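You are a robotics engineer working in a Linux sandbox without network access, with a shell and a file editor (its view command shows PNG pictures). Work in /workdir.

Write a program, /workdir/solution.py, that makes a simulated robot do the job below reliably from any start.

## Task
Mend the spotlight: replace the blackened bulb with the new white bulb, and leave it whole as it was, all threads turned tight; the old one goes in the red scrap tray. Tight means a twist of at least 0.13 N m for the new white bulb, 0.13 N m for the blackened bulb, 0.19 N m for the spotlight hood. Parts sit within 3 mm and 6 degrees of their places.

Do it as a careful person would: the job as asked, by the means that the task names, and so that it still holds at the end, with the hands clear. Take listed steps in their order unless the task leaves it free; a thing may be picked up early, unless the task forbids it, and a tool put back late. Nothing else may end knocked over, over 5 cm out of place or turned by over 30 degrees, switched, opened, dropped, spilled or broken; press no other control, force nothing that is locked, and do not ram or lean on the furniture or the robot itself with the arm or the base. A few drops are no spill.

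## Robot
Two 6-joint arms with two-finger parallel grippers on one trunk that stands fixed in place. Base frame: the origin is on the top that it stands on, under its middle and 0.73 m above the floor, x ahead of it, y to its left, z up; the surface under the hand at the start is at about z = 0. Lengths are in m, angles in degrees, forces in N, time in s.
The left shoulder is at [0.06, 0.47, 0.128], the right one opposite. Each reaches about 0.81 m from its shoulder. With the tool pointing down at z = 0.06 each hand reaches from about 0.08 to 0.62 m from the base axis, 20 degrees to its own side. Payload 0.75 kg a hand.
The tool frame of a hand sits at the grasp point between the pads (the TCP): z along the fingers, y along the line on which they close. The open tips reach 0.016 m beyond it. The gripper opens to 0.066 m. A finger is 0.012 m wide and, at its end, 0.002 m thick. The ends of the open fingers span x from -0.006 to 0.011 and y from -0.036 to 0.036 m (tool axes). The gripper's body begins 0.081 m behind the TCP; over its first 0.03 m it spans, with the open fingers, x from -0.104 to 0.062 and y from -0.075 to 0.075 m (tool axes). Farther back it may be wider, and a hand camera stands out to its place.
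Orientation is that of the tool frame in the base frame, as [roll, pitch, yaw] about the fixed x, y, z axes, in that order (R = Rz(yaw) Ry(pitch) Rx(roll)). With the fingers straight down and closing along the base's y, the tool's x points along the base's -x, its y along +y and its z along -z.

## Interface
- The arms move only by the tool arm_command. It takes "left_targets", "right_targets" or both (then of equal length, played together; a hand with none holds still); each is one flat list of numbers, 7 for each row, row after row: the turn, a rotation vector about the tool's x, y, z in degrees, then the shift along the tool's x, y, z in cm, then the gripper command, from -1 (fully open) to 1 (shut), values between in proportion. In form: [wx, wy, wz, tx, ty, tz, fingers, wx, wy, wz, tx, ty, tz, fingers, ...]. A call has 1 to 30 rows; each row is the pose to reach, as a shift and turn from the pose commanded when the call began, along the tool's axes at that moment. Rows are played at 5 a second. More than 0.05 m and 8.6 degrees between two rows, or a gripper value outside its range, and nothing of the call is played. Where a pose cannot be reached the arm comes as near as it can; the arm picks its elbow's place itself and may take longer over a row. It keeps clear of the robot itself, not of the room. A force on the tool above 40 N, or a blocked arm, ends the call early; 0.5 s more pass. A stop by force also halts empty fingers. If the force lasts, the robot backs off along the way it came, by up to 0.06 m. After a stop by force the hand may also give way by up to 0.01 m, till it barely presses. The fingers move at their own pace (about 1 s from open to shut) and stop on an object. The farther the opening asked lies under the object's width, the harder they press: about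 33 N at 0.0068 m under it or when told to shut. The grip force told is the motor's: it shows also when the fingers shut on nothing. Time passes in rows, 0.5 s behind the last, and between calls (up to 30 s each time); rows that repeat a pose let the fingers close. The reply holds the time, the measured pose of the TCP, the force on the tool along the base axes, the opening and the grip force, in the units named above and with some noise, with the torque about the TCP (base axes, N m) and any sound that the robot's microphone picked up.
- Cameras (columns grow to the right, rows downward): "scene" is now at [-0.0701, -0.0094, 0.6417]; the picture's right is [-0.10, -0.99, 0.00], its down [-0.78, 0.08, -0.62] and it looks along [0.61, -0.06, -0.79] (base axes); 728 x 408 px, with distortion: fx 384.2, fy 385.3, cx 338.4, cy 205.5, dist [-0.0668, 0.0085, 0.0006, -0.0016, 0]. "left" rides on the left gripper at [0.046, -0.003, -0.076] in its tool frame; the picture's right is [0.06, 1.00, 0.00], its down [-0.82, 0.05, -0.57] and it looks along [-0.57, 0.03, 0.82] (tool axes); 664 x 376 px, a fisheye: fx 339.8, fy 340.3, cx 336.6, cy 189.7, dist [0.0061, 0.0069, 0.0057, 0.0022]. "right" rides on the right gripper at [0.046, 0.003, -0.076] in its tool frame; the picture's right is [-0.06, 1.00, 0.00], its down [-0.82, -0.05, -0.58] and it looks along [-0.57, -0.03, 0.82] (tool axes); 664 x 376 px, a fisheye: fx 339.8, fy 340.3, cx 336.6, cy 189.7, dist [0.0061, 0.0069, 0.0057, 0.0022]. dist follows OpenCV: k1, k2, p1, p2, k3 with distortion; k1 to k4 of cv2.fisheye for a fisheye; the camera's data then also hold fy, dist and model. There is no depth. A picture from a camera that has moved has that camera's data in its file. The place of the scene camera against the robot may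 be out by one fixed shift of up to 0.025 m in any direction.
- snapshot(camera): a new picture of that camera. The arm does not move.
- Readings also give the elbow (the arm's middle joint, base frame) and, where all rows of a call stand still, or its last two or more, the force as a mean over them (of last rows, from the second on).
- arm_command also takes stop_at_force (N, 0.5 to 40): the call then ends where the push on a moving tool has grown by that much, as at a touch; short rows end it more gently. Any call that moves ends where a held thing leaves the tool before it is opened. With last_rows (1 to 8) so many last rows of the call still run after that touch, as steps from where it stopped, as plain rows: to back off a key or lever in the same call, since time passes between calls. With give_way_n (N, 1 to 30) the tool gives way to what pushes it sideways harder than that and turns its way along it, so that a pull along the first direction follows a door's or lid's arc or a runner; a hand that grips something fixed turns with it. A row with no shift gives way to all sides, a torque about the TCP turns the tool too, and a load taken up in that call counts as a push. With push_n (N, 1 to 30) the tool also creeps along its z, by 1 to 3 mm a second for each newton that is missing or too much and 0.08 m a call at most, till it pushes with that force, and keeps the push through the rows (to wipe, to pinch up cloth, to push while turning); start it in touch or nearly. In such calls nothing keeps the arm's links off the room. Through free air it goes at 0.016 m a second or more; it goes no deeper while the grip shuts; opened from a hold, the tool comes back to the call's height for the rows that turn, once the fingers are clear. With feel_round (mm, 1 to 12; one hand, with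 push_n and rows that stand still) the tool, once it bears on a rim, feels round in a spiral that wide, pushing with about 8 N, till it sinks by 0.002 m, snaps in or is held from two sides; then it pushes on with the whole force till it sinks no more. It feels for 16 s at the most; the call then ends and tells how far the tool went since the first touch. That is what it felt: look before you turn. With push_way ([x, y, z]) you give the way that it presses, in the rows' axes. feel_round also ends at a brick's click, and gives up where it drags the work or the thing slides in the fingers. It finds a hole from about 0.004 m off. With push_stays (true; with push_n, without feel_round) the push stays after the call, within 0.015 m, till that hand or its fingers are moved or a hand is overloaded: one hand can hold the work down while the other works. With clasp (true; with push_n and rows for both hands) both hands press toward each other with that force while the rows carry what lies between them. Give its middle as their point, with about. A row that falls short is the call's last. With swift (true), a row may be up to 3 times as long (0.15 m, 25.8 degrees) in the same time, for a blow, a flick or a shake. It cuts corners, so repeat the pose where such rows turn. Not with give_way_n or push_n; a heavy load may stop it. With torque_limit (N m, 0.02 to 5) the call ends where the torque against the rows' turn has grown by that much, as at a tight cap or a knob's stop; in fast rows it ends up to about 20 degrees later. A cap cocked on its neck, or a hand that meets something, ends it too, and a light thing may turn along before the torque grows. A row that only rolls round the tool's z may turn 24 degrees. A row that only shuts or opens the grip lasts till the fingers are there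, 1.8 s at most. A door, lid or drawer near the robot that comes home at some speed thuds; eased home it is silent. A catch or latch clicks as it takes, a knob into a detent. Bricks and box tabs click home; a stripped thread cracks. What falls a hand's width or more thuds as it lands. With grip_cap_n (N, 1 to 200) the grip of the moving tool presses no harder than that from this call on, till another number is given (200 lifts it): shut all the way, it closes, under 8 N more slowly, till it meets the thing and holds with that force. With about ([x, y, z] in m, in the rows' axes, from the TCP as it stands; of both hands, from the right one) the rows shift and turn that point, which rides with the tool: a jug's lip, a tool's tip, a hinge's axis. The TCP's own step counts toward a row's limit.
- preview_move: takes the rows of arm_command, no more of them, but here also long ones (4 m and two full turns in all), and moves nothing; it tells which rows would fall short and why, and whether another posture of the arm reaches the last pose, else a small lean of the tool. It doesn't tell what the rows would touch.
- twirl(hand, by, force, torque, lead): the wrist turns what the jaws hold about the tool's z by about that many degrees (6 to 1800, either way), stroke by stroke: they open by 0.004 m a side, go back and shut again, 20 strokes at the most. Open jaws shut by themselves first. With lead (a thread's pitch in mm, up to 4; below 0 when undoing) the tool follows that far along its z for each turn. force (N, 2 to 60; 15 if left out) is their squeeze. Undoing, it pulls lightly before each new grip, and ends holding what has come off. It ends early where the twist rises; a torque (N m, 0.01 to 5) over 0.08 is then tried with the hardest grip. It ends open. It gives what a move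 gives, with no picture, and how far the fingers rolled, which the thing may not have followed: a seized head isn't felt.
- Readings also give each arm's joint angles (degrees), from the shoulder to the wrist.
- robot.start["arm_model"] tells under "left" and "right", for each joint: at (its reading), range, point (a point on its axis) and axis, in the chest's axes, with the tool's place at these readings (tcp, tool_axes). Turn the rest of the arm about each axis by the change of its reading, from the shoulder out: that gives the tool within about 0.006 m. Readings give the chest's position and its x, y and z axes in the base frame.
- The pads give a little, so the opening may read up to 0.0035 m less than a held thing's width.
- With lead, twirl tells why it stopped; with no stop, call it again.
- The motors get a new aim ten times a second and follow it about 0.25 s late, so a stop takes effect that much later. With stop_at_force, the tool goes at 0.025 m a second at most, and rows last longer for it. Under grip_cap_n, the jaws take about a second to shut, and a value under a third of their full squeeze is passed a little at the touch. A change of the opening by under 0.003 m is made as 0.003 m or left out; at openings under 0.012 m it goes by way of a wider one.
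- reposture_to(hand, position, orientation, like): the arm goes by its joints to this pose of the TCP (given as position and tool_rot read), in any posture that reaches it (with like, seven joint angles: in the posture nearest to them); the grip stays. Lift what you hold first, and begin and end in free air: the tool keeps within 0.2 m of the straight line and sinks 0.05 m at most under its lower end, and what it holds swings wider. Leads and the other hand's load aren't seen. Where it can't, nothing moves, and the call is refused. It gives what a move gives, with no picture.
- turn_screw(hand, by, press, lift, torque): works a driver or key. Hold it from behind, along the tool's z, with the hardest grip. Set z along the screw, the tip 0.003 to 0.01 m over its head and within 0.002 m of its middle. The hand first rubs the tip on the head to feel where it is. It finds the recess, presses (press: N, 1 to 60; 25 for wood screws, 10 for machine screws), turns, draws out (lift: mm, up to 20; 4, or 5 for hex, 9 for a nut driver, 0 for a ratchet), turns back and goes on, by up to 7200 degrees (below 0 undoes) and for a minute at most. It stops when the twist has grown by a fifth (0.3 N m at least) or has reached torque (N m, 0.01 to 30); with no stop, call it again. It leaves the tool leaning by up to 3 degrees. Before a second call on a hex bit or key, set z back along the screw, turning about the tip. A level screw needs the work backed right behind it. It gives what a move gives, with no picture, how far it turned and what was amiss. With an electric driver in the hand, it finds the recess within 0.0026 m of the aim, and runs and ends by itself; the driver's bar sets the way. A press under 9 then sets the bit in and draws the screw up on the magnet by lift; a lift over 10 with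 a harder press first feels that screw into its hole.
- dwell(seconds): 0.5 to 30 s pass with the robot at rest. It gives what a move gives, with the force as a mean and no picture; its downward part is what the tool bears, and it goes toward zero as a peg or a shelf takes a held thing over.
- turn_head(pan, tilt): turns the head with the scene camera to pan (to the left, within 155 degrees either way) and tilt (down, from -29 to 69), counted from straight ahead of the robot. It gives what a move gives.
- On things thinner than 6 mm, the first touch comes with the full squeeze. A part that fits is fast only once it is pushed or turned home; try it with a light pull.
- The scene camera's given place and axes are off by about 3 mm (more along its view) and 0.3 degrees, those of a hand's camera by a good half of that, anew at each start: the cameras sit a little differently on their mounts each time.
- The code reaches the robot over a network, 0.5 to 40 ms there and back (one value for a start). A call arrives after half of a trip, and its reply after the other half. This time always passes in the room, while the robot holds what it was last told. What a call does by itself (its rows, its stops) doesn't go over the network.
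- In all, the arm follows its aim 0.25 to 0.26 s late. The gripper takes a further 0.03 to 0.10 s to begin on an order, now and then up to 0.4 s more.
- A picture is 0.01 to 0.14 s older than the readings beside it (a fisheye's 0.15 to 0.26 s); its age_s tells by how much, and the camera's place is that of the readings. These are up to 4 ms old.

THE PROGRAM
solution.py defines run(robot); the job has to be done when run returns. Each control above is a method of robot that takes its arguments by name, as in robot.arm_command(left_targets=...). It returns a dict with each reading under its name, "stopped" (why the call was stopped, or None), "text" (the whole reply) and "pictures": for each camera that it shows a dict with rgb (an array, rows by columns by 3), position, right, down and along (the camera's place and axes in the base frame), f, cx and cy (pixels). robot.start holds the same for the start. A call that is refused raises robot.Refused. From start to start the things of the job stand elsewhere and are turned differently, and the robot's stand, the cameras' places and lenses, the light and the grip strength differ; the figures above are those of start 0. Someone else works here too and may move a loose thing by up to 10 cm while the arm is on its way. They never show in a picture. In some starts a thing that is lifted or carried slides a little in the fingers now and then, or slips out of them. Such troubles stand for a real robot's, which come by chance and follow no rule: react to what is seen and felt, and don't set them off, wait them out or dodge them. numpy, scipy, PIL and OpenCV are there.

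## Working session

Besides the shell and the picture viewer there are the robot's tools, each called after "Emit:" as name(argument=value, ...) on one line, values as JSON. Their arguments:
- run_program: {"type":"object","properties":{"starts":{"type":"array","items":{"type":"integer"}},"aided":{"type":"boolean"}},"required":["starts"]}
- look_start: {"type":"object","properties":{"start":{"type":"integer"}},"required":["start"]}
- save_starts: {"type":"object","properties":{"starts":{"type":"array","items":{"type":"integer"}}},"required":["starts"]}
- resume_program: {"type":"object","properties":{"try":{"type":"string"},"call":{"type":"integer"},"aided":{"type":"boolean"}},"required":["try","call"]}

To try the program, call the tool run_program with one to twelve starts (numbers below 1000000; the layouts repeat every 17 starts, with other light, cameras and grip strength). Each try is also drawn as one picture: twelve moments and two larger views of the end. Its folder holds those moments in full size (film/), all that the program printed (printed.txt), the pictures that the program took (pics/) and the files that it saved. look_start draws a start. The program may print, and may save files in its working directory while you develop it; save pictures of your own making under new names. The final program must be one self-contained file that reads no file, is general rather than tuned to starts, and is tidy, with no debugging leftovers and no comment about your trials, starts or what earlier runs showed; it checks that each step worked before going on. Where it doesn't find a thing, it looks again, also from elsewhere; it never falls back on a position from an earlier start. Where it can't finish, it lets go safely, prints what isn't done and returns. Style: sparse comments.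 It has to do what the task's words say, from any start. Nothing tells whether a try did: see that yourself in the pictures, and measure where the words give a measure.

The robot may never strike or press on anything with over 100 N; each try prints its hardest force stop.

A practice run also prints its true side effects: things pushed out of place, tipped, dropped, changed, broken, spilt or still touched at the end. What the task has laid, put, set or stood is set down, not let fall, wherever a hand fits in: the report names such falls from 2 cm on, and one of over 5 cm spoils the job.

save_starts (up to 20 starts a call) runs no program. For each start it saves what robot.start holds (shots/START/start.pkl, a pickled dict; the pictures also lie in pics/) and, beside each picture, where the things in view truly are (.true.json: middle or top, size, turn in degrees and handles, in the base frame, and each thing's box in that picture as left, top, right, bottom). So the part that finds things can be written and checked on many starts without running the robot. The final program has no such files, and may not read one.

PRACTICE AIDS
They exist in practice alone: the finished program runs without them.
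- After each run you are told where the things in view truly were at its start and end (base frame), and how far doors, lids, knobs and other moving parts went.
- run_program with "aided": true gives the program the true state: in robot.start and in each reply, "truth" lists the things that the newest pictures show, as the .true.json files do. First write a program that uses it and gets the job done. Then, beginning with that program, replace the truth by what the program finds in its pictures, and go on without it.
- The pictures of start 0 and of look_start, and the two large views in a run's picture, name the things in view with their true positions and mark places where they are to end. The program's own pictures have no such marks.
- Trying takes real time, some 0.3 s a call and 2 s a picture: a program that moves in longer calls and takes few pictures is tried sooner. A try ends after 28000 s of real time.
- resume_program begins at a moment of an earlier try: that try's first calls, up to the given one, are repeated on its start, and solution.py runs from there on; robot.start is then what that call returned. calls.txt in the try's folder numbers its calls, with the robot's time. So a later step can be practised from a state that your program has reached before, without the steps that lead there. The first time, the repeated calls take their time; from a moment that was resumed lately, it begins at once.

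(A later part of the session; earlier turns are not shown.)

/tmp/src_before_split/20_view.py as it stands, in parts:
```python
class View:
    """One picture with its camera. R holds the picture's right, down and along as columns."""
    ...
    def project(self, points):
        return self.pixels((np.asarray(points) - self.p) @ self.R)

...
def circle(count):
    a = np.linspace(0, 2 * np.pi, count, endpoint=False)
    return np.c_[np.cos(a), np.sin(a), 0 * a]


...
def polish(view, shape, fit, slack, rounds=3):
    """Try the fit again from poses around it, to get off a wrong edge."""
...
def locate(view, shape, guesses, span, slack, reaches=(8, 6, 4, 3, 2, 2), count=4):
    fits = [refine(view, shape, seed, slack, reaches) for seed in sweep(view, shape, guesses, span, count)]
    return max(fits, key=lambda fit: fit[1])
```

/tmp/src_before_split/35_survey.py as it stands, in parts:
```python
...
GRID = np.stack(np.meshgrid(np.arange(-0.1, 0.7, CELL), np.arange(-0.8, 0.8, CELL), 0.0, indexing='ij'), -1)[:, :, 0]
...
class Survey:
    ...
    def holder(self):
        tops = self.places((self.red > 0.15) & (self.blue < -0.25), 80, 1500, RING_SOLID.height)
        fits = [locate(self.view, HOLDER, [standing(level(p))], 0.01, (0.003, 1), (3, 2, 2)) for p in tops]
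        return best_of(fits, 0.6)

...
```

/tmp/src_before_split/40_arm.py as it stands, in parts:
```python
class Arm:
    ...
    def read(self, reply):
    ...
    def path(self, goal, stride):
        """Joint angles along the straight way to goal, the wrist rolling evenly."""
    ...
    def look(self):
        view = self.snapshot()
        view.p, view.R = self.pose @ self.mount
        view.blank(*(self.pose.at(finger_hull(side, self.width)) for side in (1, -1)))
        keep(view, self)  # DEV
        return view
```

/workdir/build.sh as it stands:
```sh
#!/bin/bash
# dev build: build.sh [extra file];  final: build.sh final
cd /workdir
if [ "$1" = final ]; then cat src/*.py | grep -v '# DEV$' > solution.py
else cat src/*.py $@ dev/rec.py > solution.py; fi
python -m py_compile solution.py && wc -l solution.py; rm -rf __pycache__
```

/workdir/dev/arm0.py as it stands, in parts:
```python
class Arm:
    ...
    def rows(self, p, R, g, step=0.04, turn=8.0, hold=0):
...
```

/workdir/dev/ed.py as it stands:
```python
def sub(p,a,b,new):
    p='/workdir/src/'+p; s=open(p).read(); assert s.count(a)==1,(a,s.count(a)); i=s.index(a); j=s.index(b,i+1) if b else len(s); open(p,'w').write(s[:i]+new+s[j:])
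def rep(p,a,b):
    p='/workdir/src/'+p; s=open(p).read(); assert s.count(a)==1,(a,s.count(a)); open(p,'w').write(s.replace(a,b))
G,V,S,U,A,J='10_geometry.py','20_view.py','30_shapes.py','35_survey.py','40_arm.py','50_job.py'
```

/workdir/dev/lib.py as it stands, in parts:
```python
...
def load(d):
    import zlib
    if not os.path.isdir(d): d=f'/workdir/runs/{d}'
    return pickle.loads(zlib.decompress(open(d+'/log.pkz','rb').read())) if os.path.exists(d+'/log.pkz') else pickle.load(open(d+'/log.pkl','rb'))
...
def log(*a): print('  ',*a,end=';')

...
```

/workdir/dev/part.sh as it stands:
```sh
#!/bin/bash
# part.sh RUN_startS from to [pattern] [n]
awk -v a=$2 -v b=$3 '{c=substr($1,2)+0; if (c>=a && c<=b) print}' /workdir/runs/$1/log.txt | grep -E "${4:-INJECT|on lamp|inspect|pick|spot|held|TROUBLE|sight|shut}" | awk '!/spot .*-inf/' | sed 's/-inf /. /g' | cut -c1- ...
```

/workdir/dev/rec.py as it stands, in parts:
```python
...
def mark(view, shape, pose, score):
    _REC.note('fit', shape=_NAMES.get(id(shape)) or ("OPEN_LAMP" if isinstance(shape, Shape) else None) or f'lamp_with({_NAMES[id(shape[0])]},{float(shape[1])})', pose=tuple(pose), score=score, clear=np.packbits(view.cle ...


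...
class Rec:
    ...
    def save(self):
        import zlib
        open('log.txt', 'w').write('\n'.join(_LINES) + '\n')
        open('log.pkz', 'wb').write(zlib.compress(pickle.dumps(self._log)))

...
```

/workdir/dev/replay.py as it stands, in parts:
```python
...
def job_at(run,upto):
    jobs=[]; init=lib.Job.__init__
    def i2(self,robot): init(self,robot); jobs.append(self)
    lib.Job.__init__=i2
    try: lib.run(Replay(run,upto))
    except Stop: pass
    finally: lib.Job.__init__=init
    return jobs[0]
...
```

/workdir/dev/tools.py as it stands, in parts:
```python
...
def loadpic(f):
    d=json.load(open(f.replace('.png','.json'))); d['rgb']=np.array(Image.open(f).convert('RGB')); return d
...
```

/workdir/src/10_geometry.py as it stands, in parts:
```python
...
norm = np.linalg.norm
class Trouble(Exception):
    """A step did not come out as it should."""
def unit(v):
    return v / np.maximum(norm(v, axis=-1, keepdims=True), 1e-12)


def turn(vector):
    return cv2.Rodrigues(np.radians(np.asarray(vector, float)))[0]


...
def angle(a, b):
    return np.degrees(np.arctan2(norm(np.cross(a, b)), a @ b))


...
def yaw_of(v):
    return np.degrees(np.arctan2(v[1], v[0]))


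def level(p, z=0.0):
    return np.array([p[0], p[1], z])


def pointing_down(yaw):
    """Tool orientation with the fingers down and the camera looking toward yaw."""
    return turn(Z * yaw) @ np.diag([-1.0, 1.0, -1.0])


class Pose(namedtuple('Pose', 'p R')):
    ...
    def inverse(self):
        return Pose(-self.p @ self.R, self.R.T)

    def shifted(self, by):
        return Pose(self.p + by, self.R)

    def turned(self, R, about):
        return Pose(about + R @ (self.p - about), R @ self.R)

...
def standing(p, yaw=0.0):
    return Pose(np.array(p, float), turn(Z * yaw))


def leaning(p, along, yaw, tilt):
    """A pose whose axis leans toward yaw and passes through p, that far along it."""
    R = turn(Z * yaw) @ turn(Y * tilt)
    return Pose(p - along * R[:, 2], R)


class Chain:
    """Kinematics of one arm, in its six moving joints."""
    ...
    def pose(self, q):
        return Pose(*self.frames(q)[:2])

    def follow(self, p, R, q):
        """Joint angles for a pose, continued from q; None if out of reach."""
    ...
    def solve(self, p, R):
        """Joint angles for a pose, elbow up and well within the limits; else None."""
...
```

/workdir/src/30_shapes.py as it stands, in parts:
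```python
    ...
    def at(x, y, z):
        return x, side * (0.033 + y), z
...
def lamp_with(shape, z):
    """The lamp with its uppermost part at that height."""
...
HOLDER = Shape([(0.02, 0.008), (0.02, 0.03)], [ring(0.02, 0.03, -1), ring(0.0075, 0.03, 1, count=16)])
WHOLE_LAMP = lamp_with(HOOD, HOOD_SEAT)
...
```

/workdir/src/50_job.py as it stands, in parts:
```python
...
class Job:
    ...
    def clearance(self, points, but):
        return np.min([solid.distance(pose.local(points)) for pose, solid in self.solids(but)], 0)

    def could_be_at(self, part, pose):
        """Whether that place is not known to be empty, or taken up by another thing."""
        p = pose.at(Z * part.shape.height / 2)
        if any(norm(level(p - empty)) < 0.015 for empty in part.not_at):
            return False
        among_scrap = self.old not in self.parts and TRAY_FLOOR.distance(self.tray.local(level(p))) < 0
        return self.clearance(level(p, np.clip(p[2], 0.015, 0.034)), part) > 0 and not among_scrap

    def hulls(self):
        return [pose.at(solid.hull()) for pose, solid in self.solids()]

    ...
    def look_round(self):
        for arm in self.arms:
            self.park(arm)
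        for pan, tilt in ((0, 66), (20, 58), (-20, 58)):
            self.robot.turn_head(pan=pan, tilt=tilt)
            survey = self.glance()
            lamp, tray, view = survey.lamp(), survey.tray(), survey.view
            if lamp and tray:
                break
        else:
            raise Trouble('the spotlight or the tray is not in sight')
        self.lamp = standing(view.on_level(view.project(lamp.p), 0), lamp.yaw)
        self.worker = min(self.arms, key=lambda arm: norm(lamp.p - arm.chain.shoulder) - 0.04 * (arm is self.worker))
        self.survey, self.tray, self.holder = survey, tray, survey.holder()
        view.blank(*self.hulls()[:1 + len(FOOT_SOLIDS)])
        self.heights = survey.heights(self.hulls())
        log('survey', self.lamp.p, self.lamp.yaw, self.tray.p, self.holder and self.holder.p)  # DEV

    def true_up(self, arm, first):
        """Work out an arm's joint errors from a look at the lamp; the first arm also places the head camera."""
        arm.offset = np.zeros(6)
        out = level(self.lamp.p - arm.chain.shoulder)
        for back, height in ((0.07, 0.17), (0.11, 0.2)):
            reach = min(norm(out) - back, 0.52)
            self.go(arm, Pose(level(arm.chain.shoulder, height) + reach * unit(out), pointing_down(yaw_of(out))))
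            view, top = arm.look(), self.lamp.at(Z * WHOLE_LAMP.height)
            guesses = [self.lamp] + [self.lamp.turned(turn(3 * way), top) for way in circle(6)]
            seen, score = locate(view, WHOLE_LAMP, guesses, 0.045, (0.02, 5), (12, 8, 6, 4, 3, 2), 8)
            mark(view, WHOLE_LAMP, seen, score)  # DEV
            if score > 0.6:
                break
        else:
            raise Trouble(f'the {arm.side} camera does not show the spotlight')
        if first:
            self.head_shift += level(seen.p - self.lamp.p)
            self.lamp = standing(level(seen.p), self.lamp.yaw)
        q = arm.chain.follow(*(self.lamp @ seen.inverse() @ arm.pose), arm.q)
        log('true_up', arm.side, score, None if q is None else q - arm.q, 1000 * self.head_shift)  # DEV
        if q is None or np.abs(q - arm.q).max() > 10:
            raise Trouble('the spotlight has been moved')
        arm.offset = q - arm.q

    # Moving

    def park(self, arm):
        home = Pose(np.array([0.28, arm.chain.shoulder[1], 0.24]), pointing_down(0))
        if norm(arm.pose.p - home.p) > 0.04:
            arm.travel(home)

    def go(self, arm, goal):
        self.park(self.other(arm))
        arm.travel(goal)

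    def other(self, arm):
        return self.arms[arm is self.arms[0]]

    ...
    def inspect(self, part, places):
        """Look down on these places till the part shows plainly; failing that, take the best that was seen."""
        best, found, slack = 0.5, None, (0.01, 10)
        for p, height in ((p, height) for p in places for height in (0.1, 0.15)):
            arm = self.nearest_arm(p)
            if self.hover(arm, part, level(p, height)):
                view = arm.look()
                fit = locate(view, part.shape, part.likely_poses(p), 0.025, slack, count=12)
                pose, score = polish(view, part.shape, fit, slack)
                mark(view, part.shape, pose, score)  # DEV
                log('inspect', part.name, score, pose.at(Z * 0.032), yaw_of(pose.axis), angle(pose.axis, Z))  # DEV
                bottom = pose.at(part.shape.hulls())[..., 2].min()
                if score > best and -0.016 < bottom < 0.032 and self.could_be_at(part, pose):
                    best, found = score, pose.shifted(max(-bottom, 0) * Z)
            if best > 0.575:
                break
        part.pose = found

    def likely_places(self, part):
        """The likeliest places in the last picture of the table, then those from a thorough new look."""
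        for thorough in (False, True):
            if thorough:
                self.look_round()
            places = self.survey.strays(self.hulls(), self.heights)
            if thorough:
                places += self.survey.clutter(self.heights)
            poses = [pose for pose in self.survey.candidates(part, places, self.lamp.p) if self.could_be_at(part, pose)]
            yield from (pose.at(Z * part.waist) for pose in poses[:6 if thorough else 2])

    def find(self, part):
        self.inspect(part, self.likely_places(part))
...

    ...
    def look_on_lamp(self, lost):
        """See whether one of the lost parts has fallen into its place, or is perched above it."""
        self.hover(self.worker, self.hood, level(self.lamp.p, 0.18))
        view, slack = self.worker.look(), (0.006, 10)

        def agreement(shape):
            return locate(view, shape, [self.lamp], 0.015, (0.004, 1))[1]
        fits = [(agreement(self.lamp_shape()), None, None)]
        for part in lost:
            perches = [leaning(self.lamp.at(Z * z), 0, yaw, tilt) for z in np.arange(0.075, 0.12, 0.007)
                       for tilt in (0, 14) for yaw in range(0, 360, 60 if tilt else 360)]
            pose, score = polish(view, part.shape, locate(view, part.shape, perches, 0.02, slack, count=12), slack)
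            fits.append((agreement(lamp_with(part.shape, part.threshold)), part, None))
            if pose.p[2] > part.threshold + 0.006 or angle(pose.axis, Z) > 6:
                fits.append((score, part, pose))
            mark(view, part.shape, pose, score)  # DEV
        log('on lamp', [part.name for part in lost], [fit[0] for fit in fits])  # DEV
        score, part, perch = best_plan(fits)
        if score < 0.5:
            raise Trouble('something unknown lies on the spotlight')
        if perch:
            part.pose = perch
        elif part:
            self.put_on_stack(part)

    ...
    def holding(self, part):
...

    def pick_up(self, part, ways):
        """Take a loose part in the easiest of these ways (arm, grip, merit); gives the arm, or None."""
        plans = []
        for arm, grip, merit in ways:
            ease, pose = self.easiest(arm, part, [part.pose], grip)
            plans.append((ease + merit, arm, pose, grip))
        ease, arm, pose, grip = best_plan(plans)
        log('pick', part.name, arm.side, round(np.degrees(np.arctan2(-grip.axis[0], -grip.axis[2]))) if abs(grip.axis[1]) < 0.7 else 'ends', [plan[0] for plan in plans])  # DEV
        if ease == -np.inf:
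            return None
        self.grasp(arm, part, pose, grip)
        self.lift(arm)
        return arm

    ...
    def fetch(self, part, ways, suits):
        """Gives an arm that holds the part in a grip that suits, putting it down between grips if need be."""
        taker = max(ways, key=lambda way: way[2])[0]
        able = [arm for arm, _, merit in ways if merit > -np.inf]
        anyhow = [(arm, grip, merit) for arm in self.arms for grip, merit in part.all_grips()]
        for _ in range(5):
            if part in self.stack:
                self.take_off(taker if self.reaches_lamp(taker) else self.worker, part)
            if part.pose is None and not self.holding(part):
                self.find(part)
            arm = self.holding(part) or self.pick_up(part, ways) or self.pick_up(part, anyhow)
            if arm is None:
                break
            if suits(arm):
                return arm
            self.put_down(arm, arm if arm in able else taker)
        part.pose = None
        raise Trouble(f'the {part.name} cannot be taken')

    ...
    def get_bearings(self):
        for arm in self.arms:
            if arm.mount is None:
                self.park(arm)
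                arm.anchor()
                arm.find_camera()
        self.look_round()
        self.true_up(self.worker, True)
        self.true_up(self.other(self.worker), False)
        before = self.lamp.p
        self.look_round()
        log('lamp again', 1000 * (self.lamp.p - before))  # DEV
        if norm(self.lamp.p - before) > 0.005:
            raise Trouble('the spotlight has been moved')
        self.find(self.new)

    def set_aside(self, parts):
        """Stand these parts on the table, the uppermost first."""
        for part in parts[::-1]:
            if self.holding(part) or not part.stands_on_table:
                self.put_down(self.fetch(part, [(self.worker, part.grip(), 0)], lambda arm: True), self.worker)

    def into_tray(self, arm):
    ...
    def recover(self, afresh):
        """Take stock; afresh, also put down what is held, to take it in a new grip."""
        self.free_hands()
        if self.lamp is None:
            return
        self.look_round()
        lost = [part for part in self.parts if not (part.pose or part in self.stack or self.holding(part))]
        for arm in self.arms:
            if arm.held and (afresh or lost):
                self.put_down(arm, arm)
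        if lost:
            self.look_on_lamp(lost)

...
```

Emit:
run_program(starts=[112,113,2017,7022], aided=true)

```text
start 112: the program ran to its end; ended at 626 s after 376 calls; force stops 0; side effects: none; picture: runs/042_start112/film.png
truly, at the start (base frame, m): swivel spotlight middle [0.321, -0.035, 0.034], turned -93.0 degrees; frosted lens middle [0.276, -0.032, 0.099], turned -93.0 degrees; new white bulb middle [0.215, -0.262, 0.018], turned 46.0 degrees; spotlight hood middle [0.276, -0.032, 0.086], turned -93.0 degrees; dud tray top [0.291, 0.182, 0.004], turned -121.0 degrees; bulb board middle [0.254, -0.228, 0.015], turned -60.0 degrees; red scrap tray middle [0.291, 0.182, 0.015], turned -121.0 degrees; leaflet middle [0.565, 0.008, 0.133], turned -96.0 degrees
truly, at the end (base frame, m): swivel spotlight middle [0.321, -0.035, 0.034], turned -93.0 degrees; reflector collar middle [0.402, -0.273, 0.014], turned -133.0 degrees; frosted lens middle [0.402, -0.273, 0.031], turned -133.0 degrees; new white bulb middle [0.215, -0.262, 0.018], turned 46.0 degrees; spotlight hood middle [0.123, -0.123, 0.026], turned -86.0 degrees; blackened bulb middle [0.301, 0.195, 0.019], turned -140.0 degrees; dud tray top [0.292, 0.184, 0.004], turned -121.0 degrees; yellow napkin middle [0.287, 0.592, 0.023], its own corners [[0.274, 0.602, 0.007], [0.323, 0.527, 0.005], [0.292, 0.556, 0.046], [0.3, 0.644, 0.005]], 15% lying open; white linen tub middle [0.3, 0.595, 0.015], turned -90.0 degrees; bulb board middle [0.254, -0.228, 0.015], turned -60.0 degrees; red scrap tray middle [0.292, 0.184, 0.015], turned -121.0 degrees
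Trying to screw the new bulb in: the new bulb is not where it was
Trying to screw the new bulb in: the new bulb is not where it was
Trying to screw the new bulb in: the new bulb is not where it was
Trying to screw the new bulb in: the new bulb is not where it was
Trying to screw the new bulb in: the new bulb is not where it was
Trying to screw the new bulb in: the new bulb is not where it was
Not done: screw the new bulb in, put the collar and lens back, screw the hood on, clear the hands

start 113: the program ran to its end; ended at 466 s after 304 calls; force stops 0; side effects: none; picture: runs/042_start113/film.png
truly, at the start (base frame, m): swivel spotlight middle [0.201, 0.021, 0.034], turned -69.0 degrees; frosted lens middle [0.159, 0.005, 0.099], turned -69.0 degrees; new white bulb middle [0.278, -0.204, 0.023], turned -124.0 degrees; spotlight hood middle [0.159, 0.005, 0.086], turned -69.0 degrees; dud tray top [0.286, 0.254, 0.004], turned -81.0 degrees; bulb board middle [0.243, -0.189, 0.015], turned -56.0 degrees; red scrap tray middle [0.286, 0.254, 0.015], turned -81.0 degrees; leaflet middle [0.547, -0.1, 0.133], turned -106.0 degrees
truly, at the end (base frame, m): swivel spotlight middle [0.201, 0.021, 0.034], turned -69.0 degrees; reflector collar middle [0.122, -0.23, 0.014], turned -86.0 degrees; frosted lens middle [0.122, -0.23, 0.031], turned -86.0 degrees; new white bulb middle [0.278, -0.204, 0.023], turned -124.0 degrees; spotlight hood middle [0.067, -0.147, 0.026], turned 32.0 degrees; blackened bulb middle [0.29, 0.258, 0.019], turned -121.0 degrees; dud tray top [0.286, 0.254, 0.004], turned -81.0 degrees; yellow napkin middle [0.287, 0.642, 0.023], its own corners [[0.274, 0.652, 0.007], [0.323, 0.577, 0.005], [0.292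, 0.606, 0.046], [0.3, 0.694, 0.005]], 15% lying open; white linen tub middle [0.3, 0.645, 0.015], turned -90.0 degrees; red scrap tray middle [0.286, 0.254, 0.015], turned -81.0 degrees; bulb board middle [0.243, -0.189, 0.015], turned -56.0 degrees
Trying to screw the new bulb in: the new bulb cannot be taken
Trying to screw the new bulb in: the new bulb cannot be taken
Trying to screw the new bulb in: the new bulb is not where it was
Trying to screw the new bulb in: the new bulb is not where it was
Trying to screw the new bulb in: the new bulb cannot be taken
Trying to screw the new bulb in: the new bulb cannot be taken
Not done: screw the new bulb in, put the collar and lens back, screw the hood on, clear the hands

start 2017: the program ran to its end; ended at 469 s after 295 calls; force stops 0; side effects: none; picture: runs/042_start2017/film.png
truly, at the start (base frame, m): swivel spotlight middle [0.201, 0.021, 0.034], turned -69.0 degrees; frosted lens middle [0.159, 0.005, 0.099], turned -69.0 degrees; new white bulb middle [0.278, -0.204, 0.023], turned -124.0 degrees; spotlight hood middle [0.159, 0.005, 0.086], turned -69.0 degrees; dud tray top [0.286, 0.254, 0.004], turned -81.0 degrees; red scrap tray middle [0.286, 0.254, 0.015], turned -81.0 degrees; bulb board middle [0.243, -0.189, 0.015], turned -56.0 degrees; leaflet middle [0.547, -0.1, 0.133], turned -106.0 degrees
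truly, at the end (base frame, m): swivel spotlight middle [0.201, 0.021, 0.034], turned -69.0 degrees; reflector collar middle [0.112, -0.226, 0.014], turned -85.0 degrees; frosted lens middle [0.112, -0.226, 0.031], turned -85.0 degrees; new white bulb middle [0.278, -0.204, 0.023], turned -124.0 degrees; spotlight hood middle [0.063, -0.138, 0.026], turned 27.0 degrees; blackened bulb middle [0.277, 0.258, 0.019], turned -48.0 degrees; dud tray top [0.286, 0.254, 0.004], turned -81.0 degrees; yellow napkin middle [0.287, 0.642, 0.023], its own corners [[0.274, 0.652, 0.007], [0.323, 0.577, 0.005], [0.292, 0.606, 0.046], [0.3, 0.694, 0.005]], 15% lying open; white linen tub middle [0.3, 0.645, 0.015], turned -90.0 degrees; red scrap tray middle [0.286, 0.254, 0.015], turned -81.0 degrees; bulb board middle [0.243, -0.189, 0.015], turned -56.0 degrees
Trying to screw the new bulb in: the new bulb cannot be taken
Trying to screw the new bulb in: the new bulb cannot be taken
Trying to screw the new bulb in: the new bulb is not where it was
Trying to screw the new bulb in: the new bulb is not where it was
Trying to screw the new bulb in: the new bulb cannot be taken
Trying to screw the new bulb in: the new bulb cannot be taken
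Not done: screw the new bulb in, put the collar and lens back, screw the hood on, clear the hands

start 7022: the program ran to its end; ended at 642 s after 506 calls; force stops 0; side effects: none; picture: runs/042_start7022/film.png
truly, at the start (base frame, m): swivel spotlight middle [0.165, -0.058, 0.034], turned -90.0 degrees; frosted lens middle [0.12, -0.058, 0.099], turned -90.0 degrees; new white bulb middle [0.215, -0.256, 0.018], turned -43.0 degrees; spotlight hood middle [0.12, -0.058, 0.086], turned -90.0 degrees; dud tray top [0.287, 0.208, 0.004], turned -95.0 degrees; bulb board middle [0.271, -0.258, 0.015], turned -74.0 degrees; red scrap tray middle [0.287, 0.208, 0.015], turned -95.0 degrees; leaflet middle [0.56, 0.023, 0.133], turned -106.0 degrees
truly, at the end (base frame, m): swivel spotlight middle [0.164, -0.059, 0.034], turned -89.0 degrees; frosted lens middle [0.119, -0.06, 0.099], turned -88.0 degrees; spotlight hood middle [0.119, -0.06, 0.086], turned -110.0 degrees; blackened bulb middle [0.281, 0.224, 0.019], turned -59.0 degrees; dud tray top [0.287, 0.208, 0.004], turned -95.0 degrees; yellow napkin middle [0.287, 0.592, 0.023], its own corners [[0.274, 0.602, 0.007], [0.323, 0.527, 0.005], [0.292, 0.556, 0.046], [0.3, 0.644, 0.005]], 15% lying open; white linen tub middle [0.3, 0.595, 0.015], turned -90.0 degrees; bulb board middle [0.271, -0.258, 0.015], turned -74.0 degrees; red scrap tray middle [0.287, 0.208, 0.015], turned -95.0 degrees
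```

```bash
cd /workdir; for r in 042_start112 042_start113; do echo == $r; dev/part.sh $r 0 900 'inspect new|pick new|sight new|TROUBLE' 22 | cut -c1-125; done; echo; grep -h -E 'inspect new|pick new|sight new' runs/037_start79/log.txt | cut -c1-140
```

```text
== 042_start112
c28 p6 t44 inspect new bulb 0.5625 [ 0.218 -0.259  0.019] -142.5 83.47
c33 p7 t48 inspect new bulb 0.5616 [ 0.217 -0.26   0.021] -142.4 84.6
c42 p9 t80 inspect new bulb 0.6246 [ 0.27  -0.214  0.017] -132.9 56.29
c244 p28 t338 pick new bulb right 36 [. . . . . . 1.47 1.125 0.7873 0.4405]
c250 p29 t355 sight new bulb 0.2755 [ 288.7 -193.4   -5. ] [ 0.9  1.1 -8. ] 56.34
c250 p29 t355 TROUBLE screw the new bulb in the new bulb is not where it was mount:1488 stand_bulb:1425 fetch:1361 pick_up:13
c263 p31 t381 pick new bulb left 36 [3.049 3.097 2.469 1.917 1.4 2.771 2.791 2.281 1.788 1.29]
c269 p32 t397 sight new bulb 0.2016 [260.  -61.9  70.6] [-13.1 -15.6   6.8] 5.257
c269 p32 t397 TROUBLE screw the new bulb in the new bulb is not where it was mount:1488 stand_bulb:1425 fetch:1361 pick_up:13
c279 p34 t416 pick new bulb left 36 [3.054 3.104 2.47 1.882 1.362 2.82 2.824 2.291 1.772 1.269]
c285 p35 t431 sight new bulb 0.1579 [257.1 -46.5  50.2] [-13.3  -0.7 -10.4] 1.769
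c285 p35 t431 TROUBLE screw the new bulb in the new bulb is not where it was mount:1488 stand_bulb:1425 fetch:1361 pick_up:13
c295 p37 t450 pick new bulb left 36 [3.083 3.16 2.568 1.963 1.418 2.762 2.765 2.243 1.749 1.249]
c301 p38 t465 sight new bulb 0.1247 [255.4 -33.7  64.7] [-16.6  10.6   4.5] 8.939
c301 p38 t465 TROUBLE screw the new bulb in the new bulb is not where it was mount:1488 stand_bulb:1425 fetch:1361 pick_up:13
c311 p40 t485 pick new bulb left 36 [3.081 3.14 2.532 1.961 1.431 2.763 2.765 2.242 1.748 1.251]
c317 p41 t500 sight new bulb 0.1891 [259.1 -59.7  70.9] [-13.5 -17.3  10.7] 5.057
c317 p41 t500 TROUBLE screw the new bulb in the new bulb is not where it was mount:1488 stand_bulb:1425 fetch:1361 pick_up:13
c332 p44 t530 inspect new bulb 0.7354 [ 0.433 -0.26  -0.011] -149.9 57.45
c337 p45 t534 inspect new bulb 0.7507 [ 0.429 -0.261 -0.021] -148.5 47.6
c342 p46 t541 inspect new bulb 0.5686 [ 0.218 -0.259  0.019] -142.2 82.92
c347 p47 t546 inspect new bulb 0.5603 [ 0.218 -0.26   0.021] -142.6 84.49
== 042_start113
c31 p6 t46 inspect new bulb 0.6745 [ 0.279 -0.22   0.02 ] 55.41 72.49
c216 p25 t302 pick new bulb left 30 [. . . . . . . . . -inf]
c216 p25 t302 pick new bulb left 0 [. . . . . . . . . . . . . . . . . . . . . . . . . . . . . . . . . . . . . . . -inf]
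c216 p25 t302 TROUBLE screw the new bulb in the new bulb cannot be taken mount:1488 stand_bulb:1425 fetch:1368
c228 p28 t327 inspect new bulb 0.666 [ 0.279 -0.22   0.02 ] 55.21 72.56
c228 p28 t327 pick new bulb left 30 [. . . . . . . . . -inf]
c228 p28 t327 pick new bulb left 0 [. . . . . . . . . . . . . . . . . . . . . . . . . . . . . . . . . . . . . . . -inf]
c228 p28 t327 TROUBLE screw the new bulb in the new bulb cannot be taken mount:1488 stand_bulb:1425 fetch:1368
c239 p30 t346 pick new bulb right 30 [2.898 2.85 2.28 1.782 1.288 2.991 2.991 2.334 1.791 1.291]
c243 p31 t353 sight new bulb 0.2817 [165.7 -51.4  53.8] [  1.8 -20.5 -11.2] 6.468
c243 p31 t353 TROUBLE screw the new bulb in the new bulb is not where it was mount:1488 stand_bulb:1425 fetch:1361 pick_up:13
c252 p33 t371 pick new bulb right 30 [2.939 2.904 2.321 1.812 1.315 2.945 2.922 2.287 1.779 1.275]
c256 p34 t378 sight new bulb 0.3813 [164.7 -43.7  52.4] [ -0.9 -14.5 -13.2] 0.3129
c262 p35 t384 sight new bulb 0.2025 [170.5 -47.3  49.2] [ 5.8 -3.6 -3.2] 1.547
c262 p35 t384 TROUBLE screw the new bulb in the new bulb is not where it was mount:1488 stand_bulb:1425 fetch:1361 pick_up:13
c277 p38 t413 inspect new bulb 0.6977 [ 0.279 -0.22   0.02 ] 55.12 72.58
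c277 p38 t413 pick new bulb left 30 [. . . . . . . . . -inf]
c277 p38 t413 pick new bulb left 0 [. . . . . . . . . . . . . . . . . . . . . . . . . . . . . . . . . . . . . . . -inf]
c277 p38 t413 TROUBLE screw the new bulb in the new bulb cannot be taken mount:1488 stand_bulb:1425 fetch:1368
c292 p41 t441 inspect new bulb 0.6802 [ 0.279 -0.22   0.02 ] 55.06 72.29
c292 p41 t441 pick new bulb left 30 [. . . . . . . . . -inf]
c292 p41 t441 pick new bulb left 0 [. . . . . . . . . . . . . . . . . . . . . . . . . . . . . . . . . . . . . . . -inf]

c29 p6 t45 inspect new bulb 0.6881 [ 0.268 -0.197  0.021] 55.48 72.47
c202 p25 t288 pick new bulb right 36 [-inf -inf -inf -inf -inf 1.962 3.049 2.638 2.3 1.962]
c206 p26 t298 sight new bulb 0.7075 [ 251. -220.   16.] [0.7 2.6 5.1] 73.5
c210 p27 t302 sight new bulb 0.6948 [ 250.6 -220.5   15.9] [-0.435 -0.575 -0.144] 73.54
```

```bash
cd /workdir; grep -h -E 'survey|true_up|on lamp' runs/042_start113/log.txt | head -9| cut -c1-150; grep -h -E 'on lamp' runs/042_start112/log.txt | cut -c1-100; grep -h -E 'survey|true_up' runs/037_start79/log.txt | head -4 | cut -c1-150; cd dev; python - <<'E'
from replay import *
j=job_at('042_start113',215)
print(j.new.pose and j.new.pose.at(Z*0.051), j.holder.p)
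j=job_at('042_start113',217)
v=j.survey.view
im=v.rgb.copy()
uv=v.project(GRID[j.heights>0]).round().astype(int); ok=(uv[:,0]>=0)&(uv[:,0]<728)&(uv[:,1]>=0)&(uv[:,1]<408)
im[uv[ok,1],uv[ok,0]]=(0,255,0)
for h in j.hulls(): cv2.polylines(im,[cv2.convexHull(v.project(h).round().astype(np.int32))],True,(255,255,0))
from PIL import Image; Image.fromarray(im).save('/workdir/pics/a.png')
E
```

```text
c11 p2 t11 survey [0.151 0.    0.   ] 20.08 [0.279 0.251 0.   ] [ 0.234 -0.196  0.   ]
c15 p3 t18 true_up right 0.8228 [-1.5 -3.1  4.4  1.7 -4.  -2. ] [ 21. -11.   0.]
c21 p4 t30 true_up left 0.8168 [-0.2  4.7 -6.5 -3.8  2.3 -0.8] [ 21. -11.   0.]
c27 p5 t39 survey [ 0.172 -0.011  0.   ] 20.1 [0.3  0.24 0.  ] [ 0.255 -0.207  0.   ]
c216 p25 t302 survey [ 0.173 -0.012  0.   ] 21.78 [0.299 0.24  0.   ] [ 0.255 -0.207  0.   ]
c221 p26 t312 survey [ 0.173 -0.012  0.   ] 21.81 [0.299 0.24  0.   ] [ 0.255 -0.207  0.   ]
c224 p27 t318 on lamp [new bulb] [0.8245 0.6975 0.7645]
c236 p29 t339 survey [ 0.172 -0.011  0.   ] 20.18 [0.3  0.24 0.  ] [ 0.255 -0.207  0.   ]
c239 p30 t346 on lamp [new bulb] [0.8065 0.7003 0.8416]
c263 p31 t381 on lamp [new bulb] [0.7978 0.6735 0.8545]
c279 p34 t416 on lamp [new bulb] [0.7815 0.6767 0.837]
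c295 p37 t450 on lamp [new bulb] [0.7911 0.6719 0.8433]
c311 p40 t485 on lamp [new bulb] [0.795 0.6759 0.8346]
c328 p43 t520 on lamp [new bulb] [0.7817 0.6674 0.7264]
c375 p52 t621 on lamp [new bulb] [0.7758 0.657 0.7967]
c11 p2 t11 survey [0.162 0.025 0.   ] 20.18 [0.293 0.279 0.   ] [ 0.245 -0.174 -0.   ]
c14 p3 t18 true_up left 0.72 [ 3.   1.2 -1.5 -3.4  1.4  2.8] [-17.3 -22.7   0. ]
c19 p4 t29 true_up right 0.8239 [ 2.6 -1.3  2.1  1.7 -3.1  1.9] [-17.3 -22.7   0. ]
c25 p5 t38 survey [0.145 0.002 0.   ] 20.16 [0.276 0.256 0.   ] [ 0.227 -0.197 -0.   ]
[ 0.2893 -0.2053  0.0255] [ 0.2548 -0.2074  0.0002]
Trying to screw the new bulb in: the new bulb cannot be taken
```

View /workdir/pics/a.png

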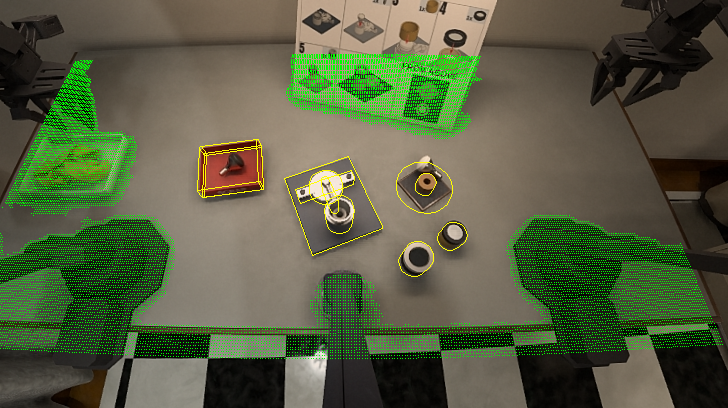

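```bash
cd /workdir; cd dev; cat > k1.py <<'E'
from lib import *
import lib, re, pickle
data=[]; seen_starts=set()
for d in sorted(glob.glob('/workdir/runs/0[234]*_start*'),reverse=True):
    run=os.path.basename(d); st=run.split('start')[1]
    if int(run[:3])<29 or st in seen_starts or not os.path.exists(d+'/log.pkz'): continue
    L=load(run)
    if 'truth' not in L[0][2] or L[0][2]['t']>1: continue
    T={t['name']:t for t in L[0][2]['truth']}
    lines=open(d+'/log.txt').read().split('\n')
    tu=[l for l in lines if ' true_up ' in l][:2]
    sv=[l for l in lines if ' survey ' in l][0]
    nums=[float(x) for x in re.findall(r'-?\d+\.?\d*(?:e-?\d+)?',sv.split('survey')[1])]
    looks=[]
    for l in tu:
        c=int(l.split()[0][1:]); side=l.split()[4]; n=dict(L[c][2]['notes'])
        ch=Chain(L[0][2]['arm_model'][side],np.array(L[0][2]['chest position']))
        tool=Pose(*n['view']['tool']); looks.append((ch,ch.solve(*tool),tool,Pose(*n['fit']['pose'])))
    seen_starts.add(st)
    data.append((run,level(T['spotlight hood']['middle']),standing(nums[:3],nums[3]),looks))
print(len(data))
def offs(lamp,look):
    ch,q,tool,seen=look
    return ch.follow(*(lamp@seen.inverse()@tool),q)-q
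res={k:[] for k in 'head now tcp tcp2 lsq lsq1'.split()}; O=[]
for run,true,lamp,looks in data:
    O+=[offs(standing(true,lamp.yaw),l) for l in looks]
O=np.array(O); print('true offsets mean',O.mean(0).round(2),'sd',O.std(0).round(2)); print(np.corrcoef(O.T).round(2))
W=1/O.std(0)
for run,true,lamp,looks in data:
    res['head'].append(lamp.p-true); res['now'].append(level(looks[0][3].p)-true)
    t=[level(l[3].turned(lamp.R@l[3].R.T,l[2].p).p) for l in looks]
    res['tcp'].append(t[0]-true); res['tcp2'].append(np.mean(t,0)-true)
    for key,ls in (('lsq',looks),('lsq1',looks[:1])):
        f=lambda s:np.r_[np.concatenate([offs(lamp.shifted(level(s)),l)*W for l in ls]),np.array(s)/0.012]
        f0=f([0,0]); Jm=np.c_[(f([.001,0])-f0),(f([0,.001])-f0)]/.001
        res[key].append(lamp.p+level(np.linalg.lstsq(Jm,-f0,rcond=None)[0])-true)
for k,v in res.items():
    e=1000*norm(v,axis=1); print(k,'rms %.1f max %.1f'%(np.sqrt((e**2).mean()),e.max()),(1000*np.mean(v,0)).round(1))
E
python k1.py
```

```text
Traceback (most recent call last):
  File "/workdir/dev/k1.py", line 20, in <module>
    data.append((run,level(T['spotlight hood']['middle']),standing(nums[:3],nums[3]),looks))
                           ~~~~~~~~~~~~~~~~~~~^^^^^^^^^^
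KeyError: 'middle'
```

```bash
cd /workdir/dev; python - <<'E'
from lib import *
L=load('042_start113'); print([t for t in L[0][2]['truth'] if 'hood' in t['name']])
E
sed -i "s/T\['spotlight hood'\]\['middle'\]/[v for k,v in T['spotlight hood'].items() if k in ('centre','center','position','at','pos')][0]/" k1.py; python k1.py
```

```text
[{'name': 'spotlight hood', 'centre': [0.159, 0.005, 0.086], 'size': [0.058, 0.057, 0.051], 'yaw': -69.0, 'tilt': 0, 'foot_top_z': [0.06, 0.111]}]
46
true offsets mean [-0.01  0.28 -0.18 -0.28  0.02 -0.06] sd [0.98 0.66 0.81 2.1  1.52 2.3 ]
[[ 1.    0.35 -0.25 -0.73 -0.46  0.25]
 [ 0.35  1.   -0.94 -0.77  0.58 -0.31]
 [-0.25 -0.94  1.    0.67 -0.64  0.28]
 [-0.73 -0.77  0.67  1.   -0.18  0.04]
 [-0.46  0.58 -0.64 -0.18  1.   -0.44]
 [ 0.25 -0.31  0.28  0.04 -0.44  1.  ]]
head rms 15.5 max 26.3 [3.4 0.6 0. ]
now rms 10.7 max 20.8 [-0.2  0.8  0. ]
tcp rms 6.0 max 12.8 [-1.5  0.5  0. ]
tcp2 rms 4.5 max 8.5 [-0.4  1.3  0. ]
lsq rms 3.9 max 6.7 [-0.5  0.5  0. ]
lsq1 rms 6.7 max 12.2 [-1.7  0.2  0. ]
```

```bash
cd /workdir; cd dev; cat > k2.py <<'E'
from lib import *
import re
seen_starts=set(); rows=[]
for d in sorted(glob.glob('/workdir/runs/0[34]*_start*'),reverse=True):
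    run=os.path.basename(d); st=run.split('start')[1]
    if int(run[:3])<32 or st in seen_starts or not os.path.exists(d+'/log.pkz'): continue
    L=load(run)
    if 'truth' not in L[0][2] or L[0][2]['t']>1: continue
    lines=open(d+'/log.txt').read().split('\n')
    i=[k for k,l in enumerate(lines) if 'inspect new' in l][0]; l=lines[i]; c=int(l.split()[0][1:]); pic=int(l.split()[1][1:])
    T={t['name']:t for e in L[:c+1] for t in e[2].get('truth',[])}
    sv=[x for x in lines[:i] if ' survey ' in x][-1]
    nums=[float(x) for x in re.findall(r'-?\d+\.?\d*(?:e-?\d+)?',sv.split('survey')[1])]
    if len(nums)<10: print(run,'no holder'); continue
    n=dict(L[c][2]['notes']); seen_starts.add(st)
    fs=sorted([f for f in glob.glob(d+'/pics/*.png') if int(os.path.basename(f).split('_')[0])>0],key=lambda f:int(os.path.basename(f).split('_')[0]))
    v=View(loadpic(fs[pic])); v.p,v.R=n['view']['p'],n['view']['R']; v.clear=np.float32(np.unpackbits(n['fit']['clear'])[:v.tone.size].reshape(v.tone.shape))
    bulb=Pose(*n['fit']['pose']); h=standing(nums[7:10])
    rel=level(np.array(T['new white bulb']['centre'])-T['bulb board']['centre'])
    if norm(rel)>0.075: continue
    fit=locate(v,HOLDER,[h],0.015,(0.004,1))
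    rows.append((run,round(n['fit']['score'],2),round(1000*norm(level(bulb.at(Z*.032)-h.p)-rel),1),round(fit[1],2),round(1000*norm(level(bulb.at(Z*.032)-fit[0].p)-rel),1),round(1000*fit[0].p[2])))
for r in rows: print(*r)
E
python k2.py
```

```text
042_start7022 0.67 9.6 0.9 4.1 1
042_start2017 0.68 9.7 0.96 1.1 -1
042_start113 0.67 11.2 0.95 1.1 -2
042_start112 0.56 7.0 0.91 0.6 2
039_start76 0.68 7.5 0.93 0.8 3
039_start75 0.64 2.5 0.95 0.8 0
039_start74 0.59 8.2 0.91 1.3 5
039_start72 0.65 5.4 0.97 0.5 1
039_start71 0.74 5.8 0.95 1.8 4
039_start70 0.68 3.3 0.92 0.6 0
038_start78 0.61 3.0 0.9 0.5 0
038_start69 0.26 298.1 0.99 299.5 0
037_start79 0.69 15.6 0.92 1.1 -2
037_start59 0.7 5.8 0.92 0.6 3
037_start52 0.66 10.1 0.0 2.2 0
037_start4 0.65 5.3 0.92 0.9 1
037_start0 0.73 7.3 0.95 1.8 1
032_start68 0.71 6.2 0.95 1.7 1
032_start66 0.75 9.0 0.93 1.1 -1
032_start62 0.69 14.7 0.95 0.7 -2
032_start61 0.63 2.1 0.87 0.7 1
```

```bash
cd /workdir; python - <<'E'
import sys; sys.path.insert(0,'dev')
from ed import *
sub(J,"    def true_up(self, arm, first):","    # Moving",'''    def sight_whole_lamp(self, arm):
        """Where the lamp is by the arm's uncorrected readings, and these readings."""
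        arm.offset = np.zeros(6)
        out = level(self.lamp.p - arm.chain.shoulder)
        for back, height in ((0.07, 0.17), (0.11, 0.2)):
            reach = min(norm(out) - back, 0.52)
            self.go(arm, Pose(level(arm.chain.shoulder, height) + reach * unit(out), pointing_down(yaw_of(out))))
            view, top = arm.look(), self.lamp.at(Z * WHOLE_LAMP.height)
            guesses = [self.lamp] + [self.lamp.turned(turn(3 * way), top) for way in circle(6)]
            seen, score = locate(view, WHOLE_LAMP, guesses, 0.045, (0.02, 5), (12, 8, 6, 4, 3, 2), 8)
            mark(view, WHOLE_LAMP, seen, score)  # DEV
            log('true_up', arm.side, score)  # DEV
            if score > 0.6:
                return seen, arm.q
        raise Trouble(f'the {arm.side} camera does not show the spotlight')

    def true_up(self):
        """Work out the head camera's shift and the arms' joint errors from a look at the lamp by each hand."""
        looks = [(arm, *self.sight_whole_lamp(arm)) for arm in self.arms]
        places = [seen.turned(self.lamp.R @ seen.R.T, arm.chain.pose(q).p).p for arm, seen, q in looks]
        shift = level(np.mean(places, 0) - self.lamp.p)
        self.head_shift, self.lamp = self.head_shift + shift, self.lamp.shifted(shift)
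        for arm, seen, q in looks:
            true = arm.chain.follow(*(self.lamp @ seen.inverse() @ arm.chain.pose(q)), q)
            log('offset', arm.side, None if true is None else true - q, 1000 * self.head_shift)  # DEV
            if true is None or np.abs(true - q).max() > 10:
                raise Trouble('the spotlight has been moved')
            arm.offset = true - q

''')
rep(J,"""        self.true_up(self.worker, True)
        self.true_up(self.other(self.worker), False)
        before = self.lamp.p
""","""        self.true_up()
        before, self.holder, self.worker = self.lamp.p, None, None
""")
rep(J,"""        self.survey, self.tray, self.holder = survey, tray, survey.holder()
""","""        self.survey, self.tray, holder = survey, tray, survey.holder()
        if not (holder and self.holder and norm(holder.p - self.holder.p) < 0.012):
            self.holder = holder
""")
rep(J,"""        p = pose.at(Z * part.shape.height / 2)
        if any(norm(level(p - empty)) < 0.015 for empty in part.not_at):
            return False
""","""        p, waist = pose.at(Z * part.shape.height / 2), pose.at(Z * part.waist)
        if any(norm(level(p - empty)) < 0.015 for empty in part.not_at) \\
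                or self.clearance(level(waist, max(waist[2], 0.015)), part) < 0.004:
            return False
""")
rep(J,"""                    best, found = score, pose.shifted(max(-bottom, 0) * Z)
""","""                    best, found = score, pose.shifted(max(-bottom, 0) * Z)
                    self.sight_holder(view, found.p)
""")
rep(J,"""    def likely_places(self, part):""",'''    def sight_holder(self, view, near):
        """Place the bulb holder by the same picture as the part that lies next to it."""
        if self.holder and norm(self.holder.p - near) < 0.1:
            seen, score = locate(view, HOLDER, [self.holder], 0.015, (0.004, 1))
            log('holder', score, 1000 * (seen.p - self.holder.p))  # DEV
            if score > 0.7:
                self.holder = standing(level(seen.p))

    def likely_places(self, part):''')
sub(J,"        for part in lost:\n            perches","        log('on lamp'","""        fits += [(agreement(lamp_with(part.shape, part.threshold)), part, None) for part in lost]
        for part in (part for part in lost if not isinstance(part, Bulb)):
            perches = [leaning(self.lamp.at(Z * z), 0, yaw, tilt) for z in np.arange(0.075, 0.12, 0.007)
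                       for tilt in (0, 14) for yaw in range(0, 360, 60 if tilt else 360)]
            pose, score = polish(view, part.shape, locate(view, part.shape, perches, 0.02, slack, count=12), slack)
            if pose.p[2] > part.threshold + 0.006 or angle(pose.axis, Z) > 6:
                fits.append((score, part, pose))
            mark(view, part.shape, pose, score)  # DEV
""")
E
./build.sh; python - <<'E'
import glob,os
from PIL import Image
fs=sorted([f for f in glob.glob('/workdir/runs/041_start7022/pics/*.png') if int(os.path.basename(f).split('_')[0])>0],key=lambda f:int(os.path.basename(f).split('_')[0]))
print([os.path.basename(f)[:-4] for f in fs[10:26]])
W=Image.new('RGB',(1328,376))
for i,f in enumerate(fs[12:20]): W.paste(Image.open(f).resize((332,188)),(i%4*332,i//4*188))
W.save('/workdir/pics/a.png')
E
```

```text
1680 solution.py
['070_right', '080_right', '098_right', '120_right', '125_right', '134_scene', '139_right', '147_left', '157_scene', '161_right', '168_left', '174_left', '179_left', '194_scene', '198_left', '217_right']
```

View /workdir/pics/a.png

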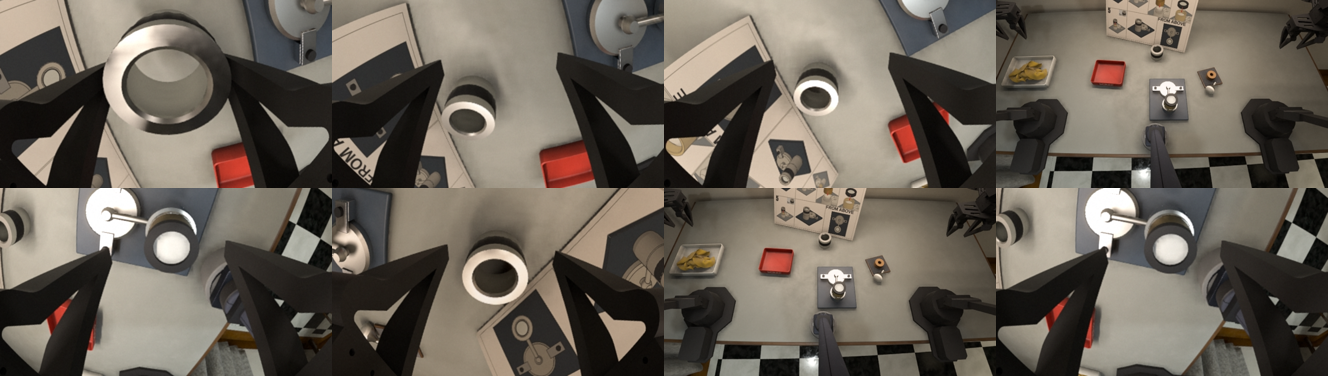

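```bash
cd /workdir; python - <<'E'
import sys; sys.path.insert(0,'dev')
from ed import *
rep(J,"""    def pick_up(self, part, ways):""","""    def is_lost(self, part):
        return not (part.pose or part in self.stack or self.holding(part))

    def pick_up(self, part, ways):""")
rep(J,"            if part.pose is None and not self.holding(part):\n","            if self.is_lost(part):\n")
rep(J,"if not (part.pose or part in self.stack or self.holding(part))]","if self.is_lost(part)]")
rep(J,"""        for part in parts[::-1]:
""","""        for part in parts[::-1]:
            if self.is_lost(part):
                self.find(part)
""")
E
./build.sh
```

```text
1685 solution.py
```

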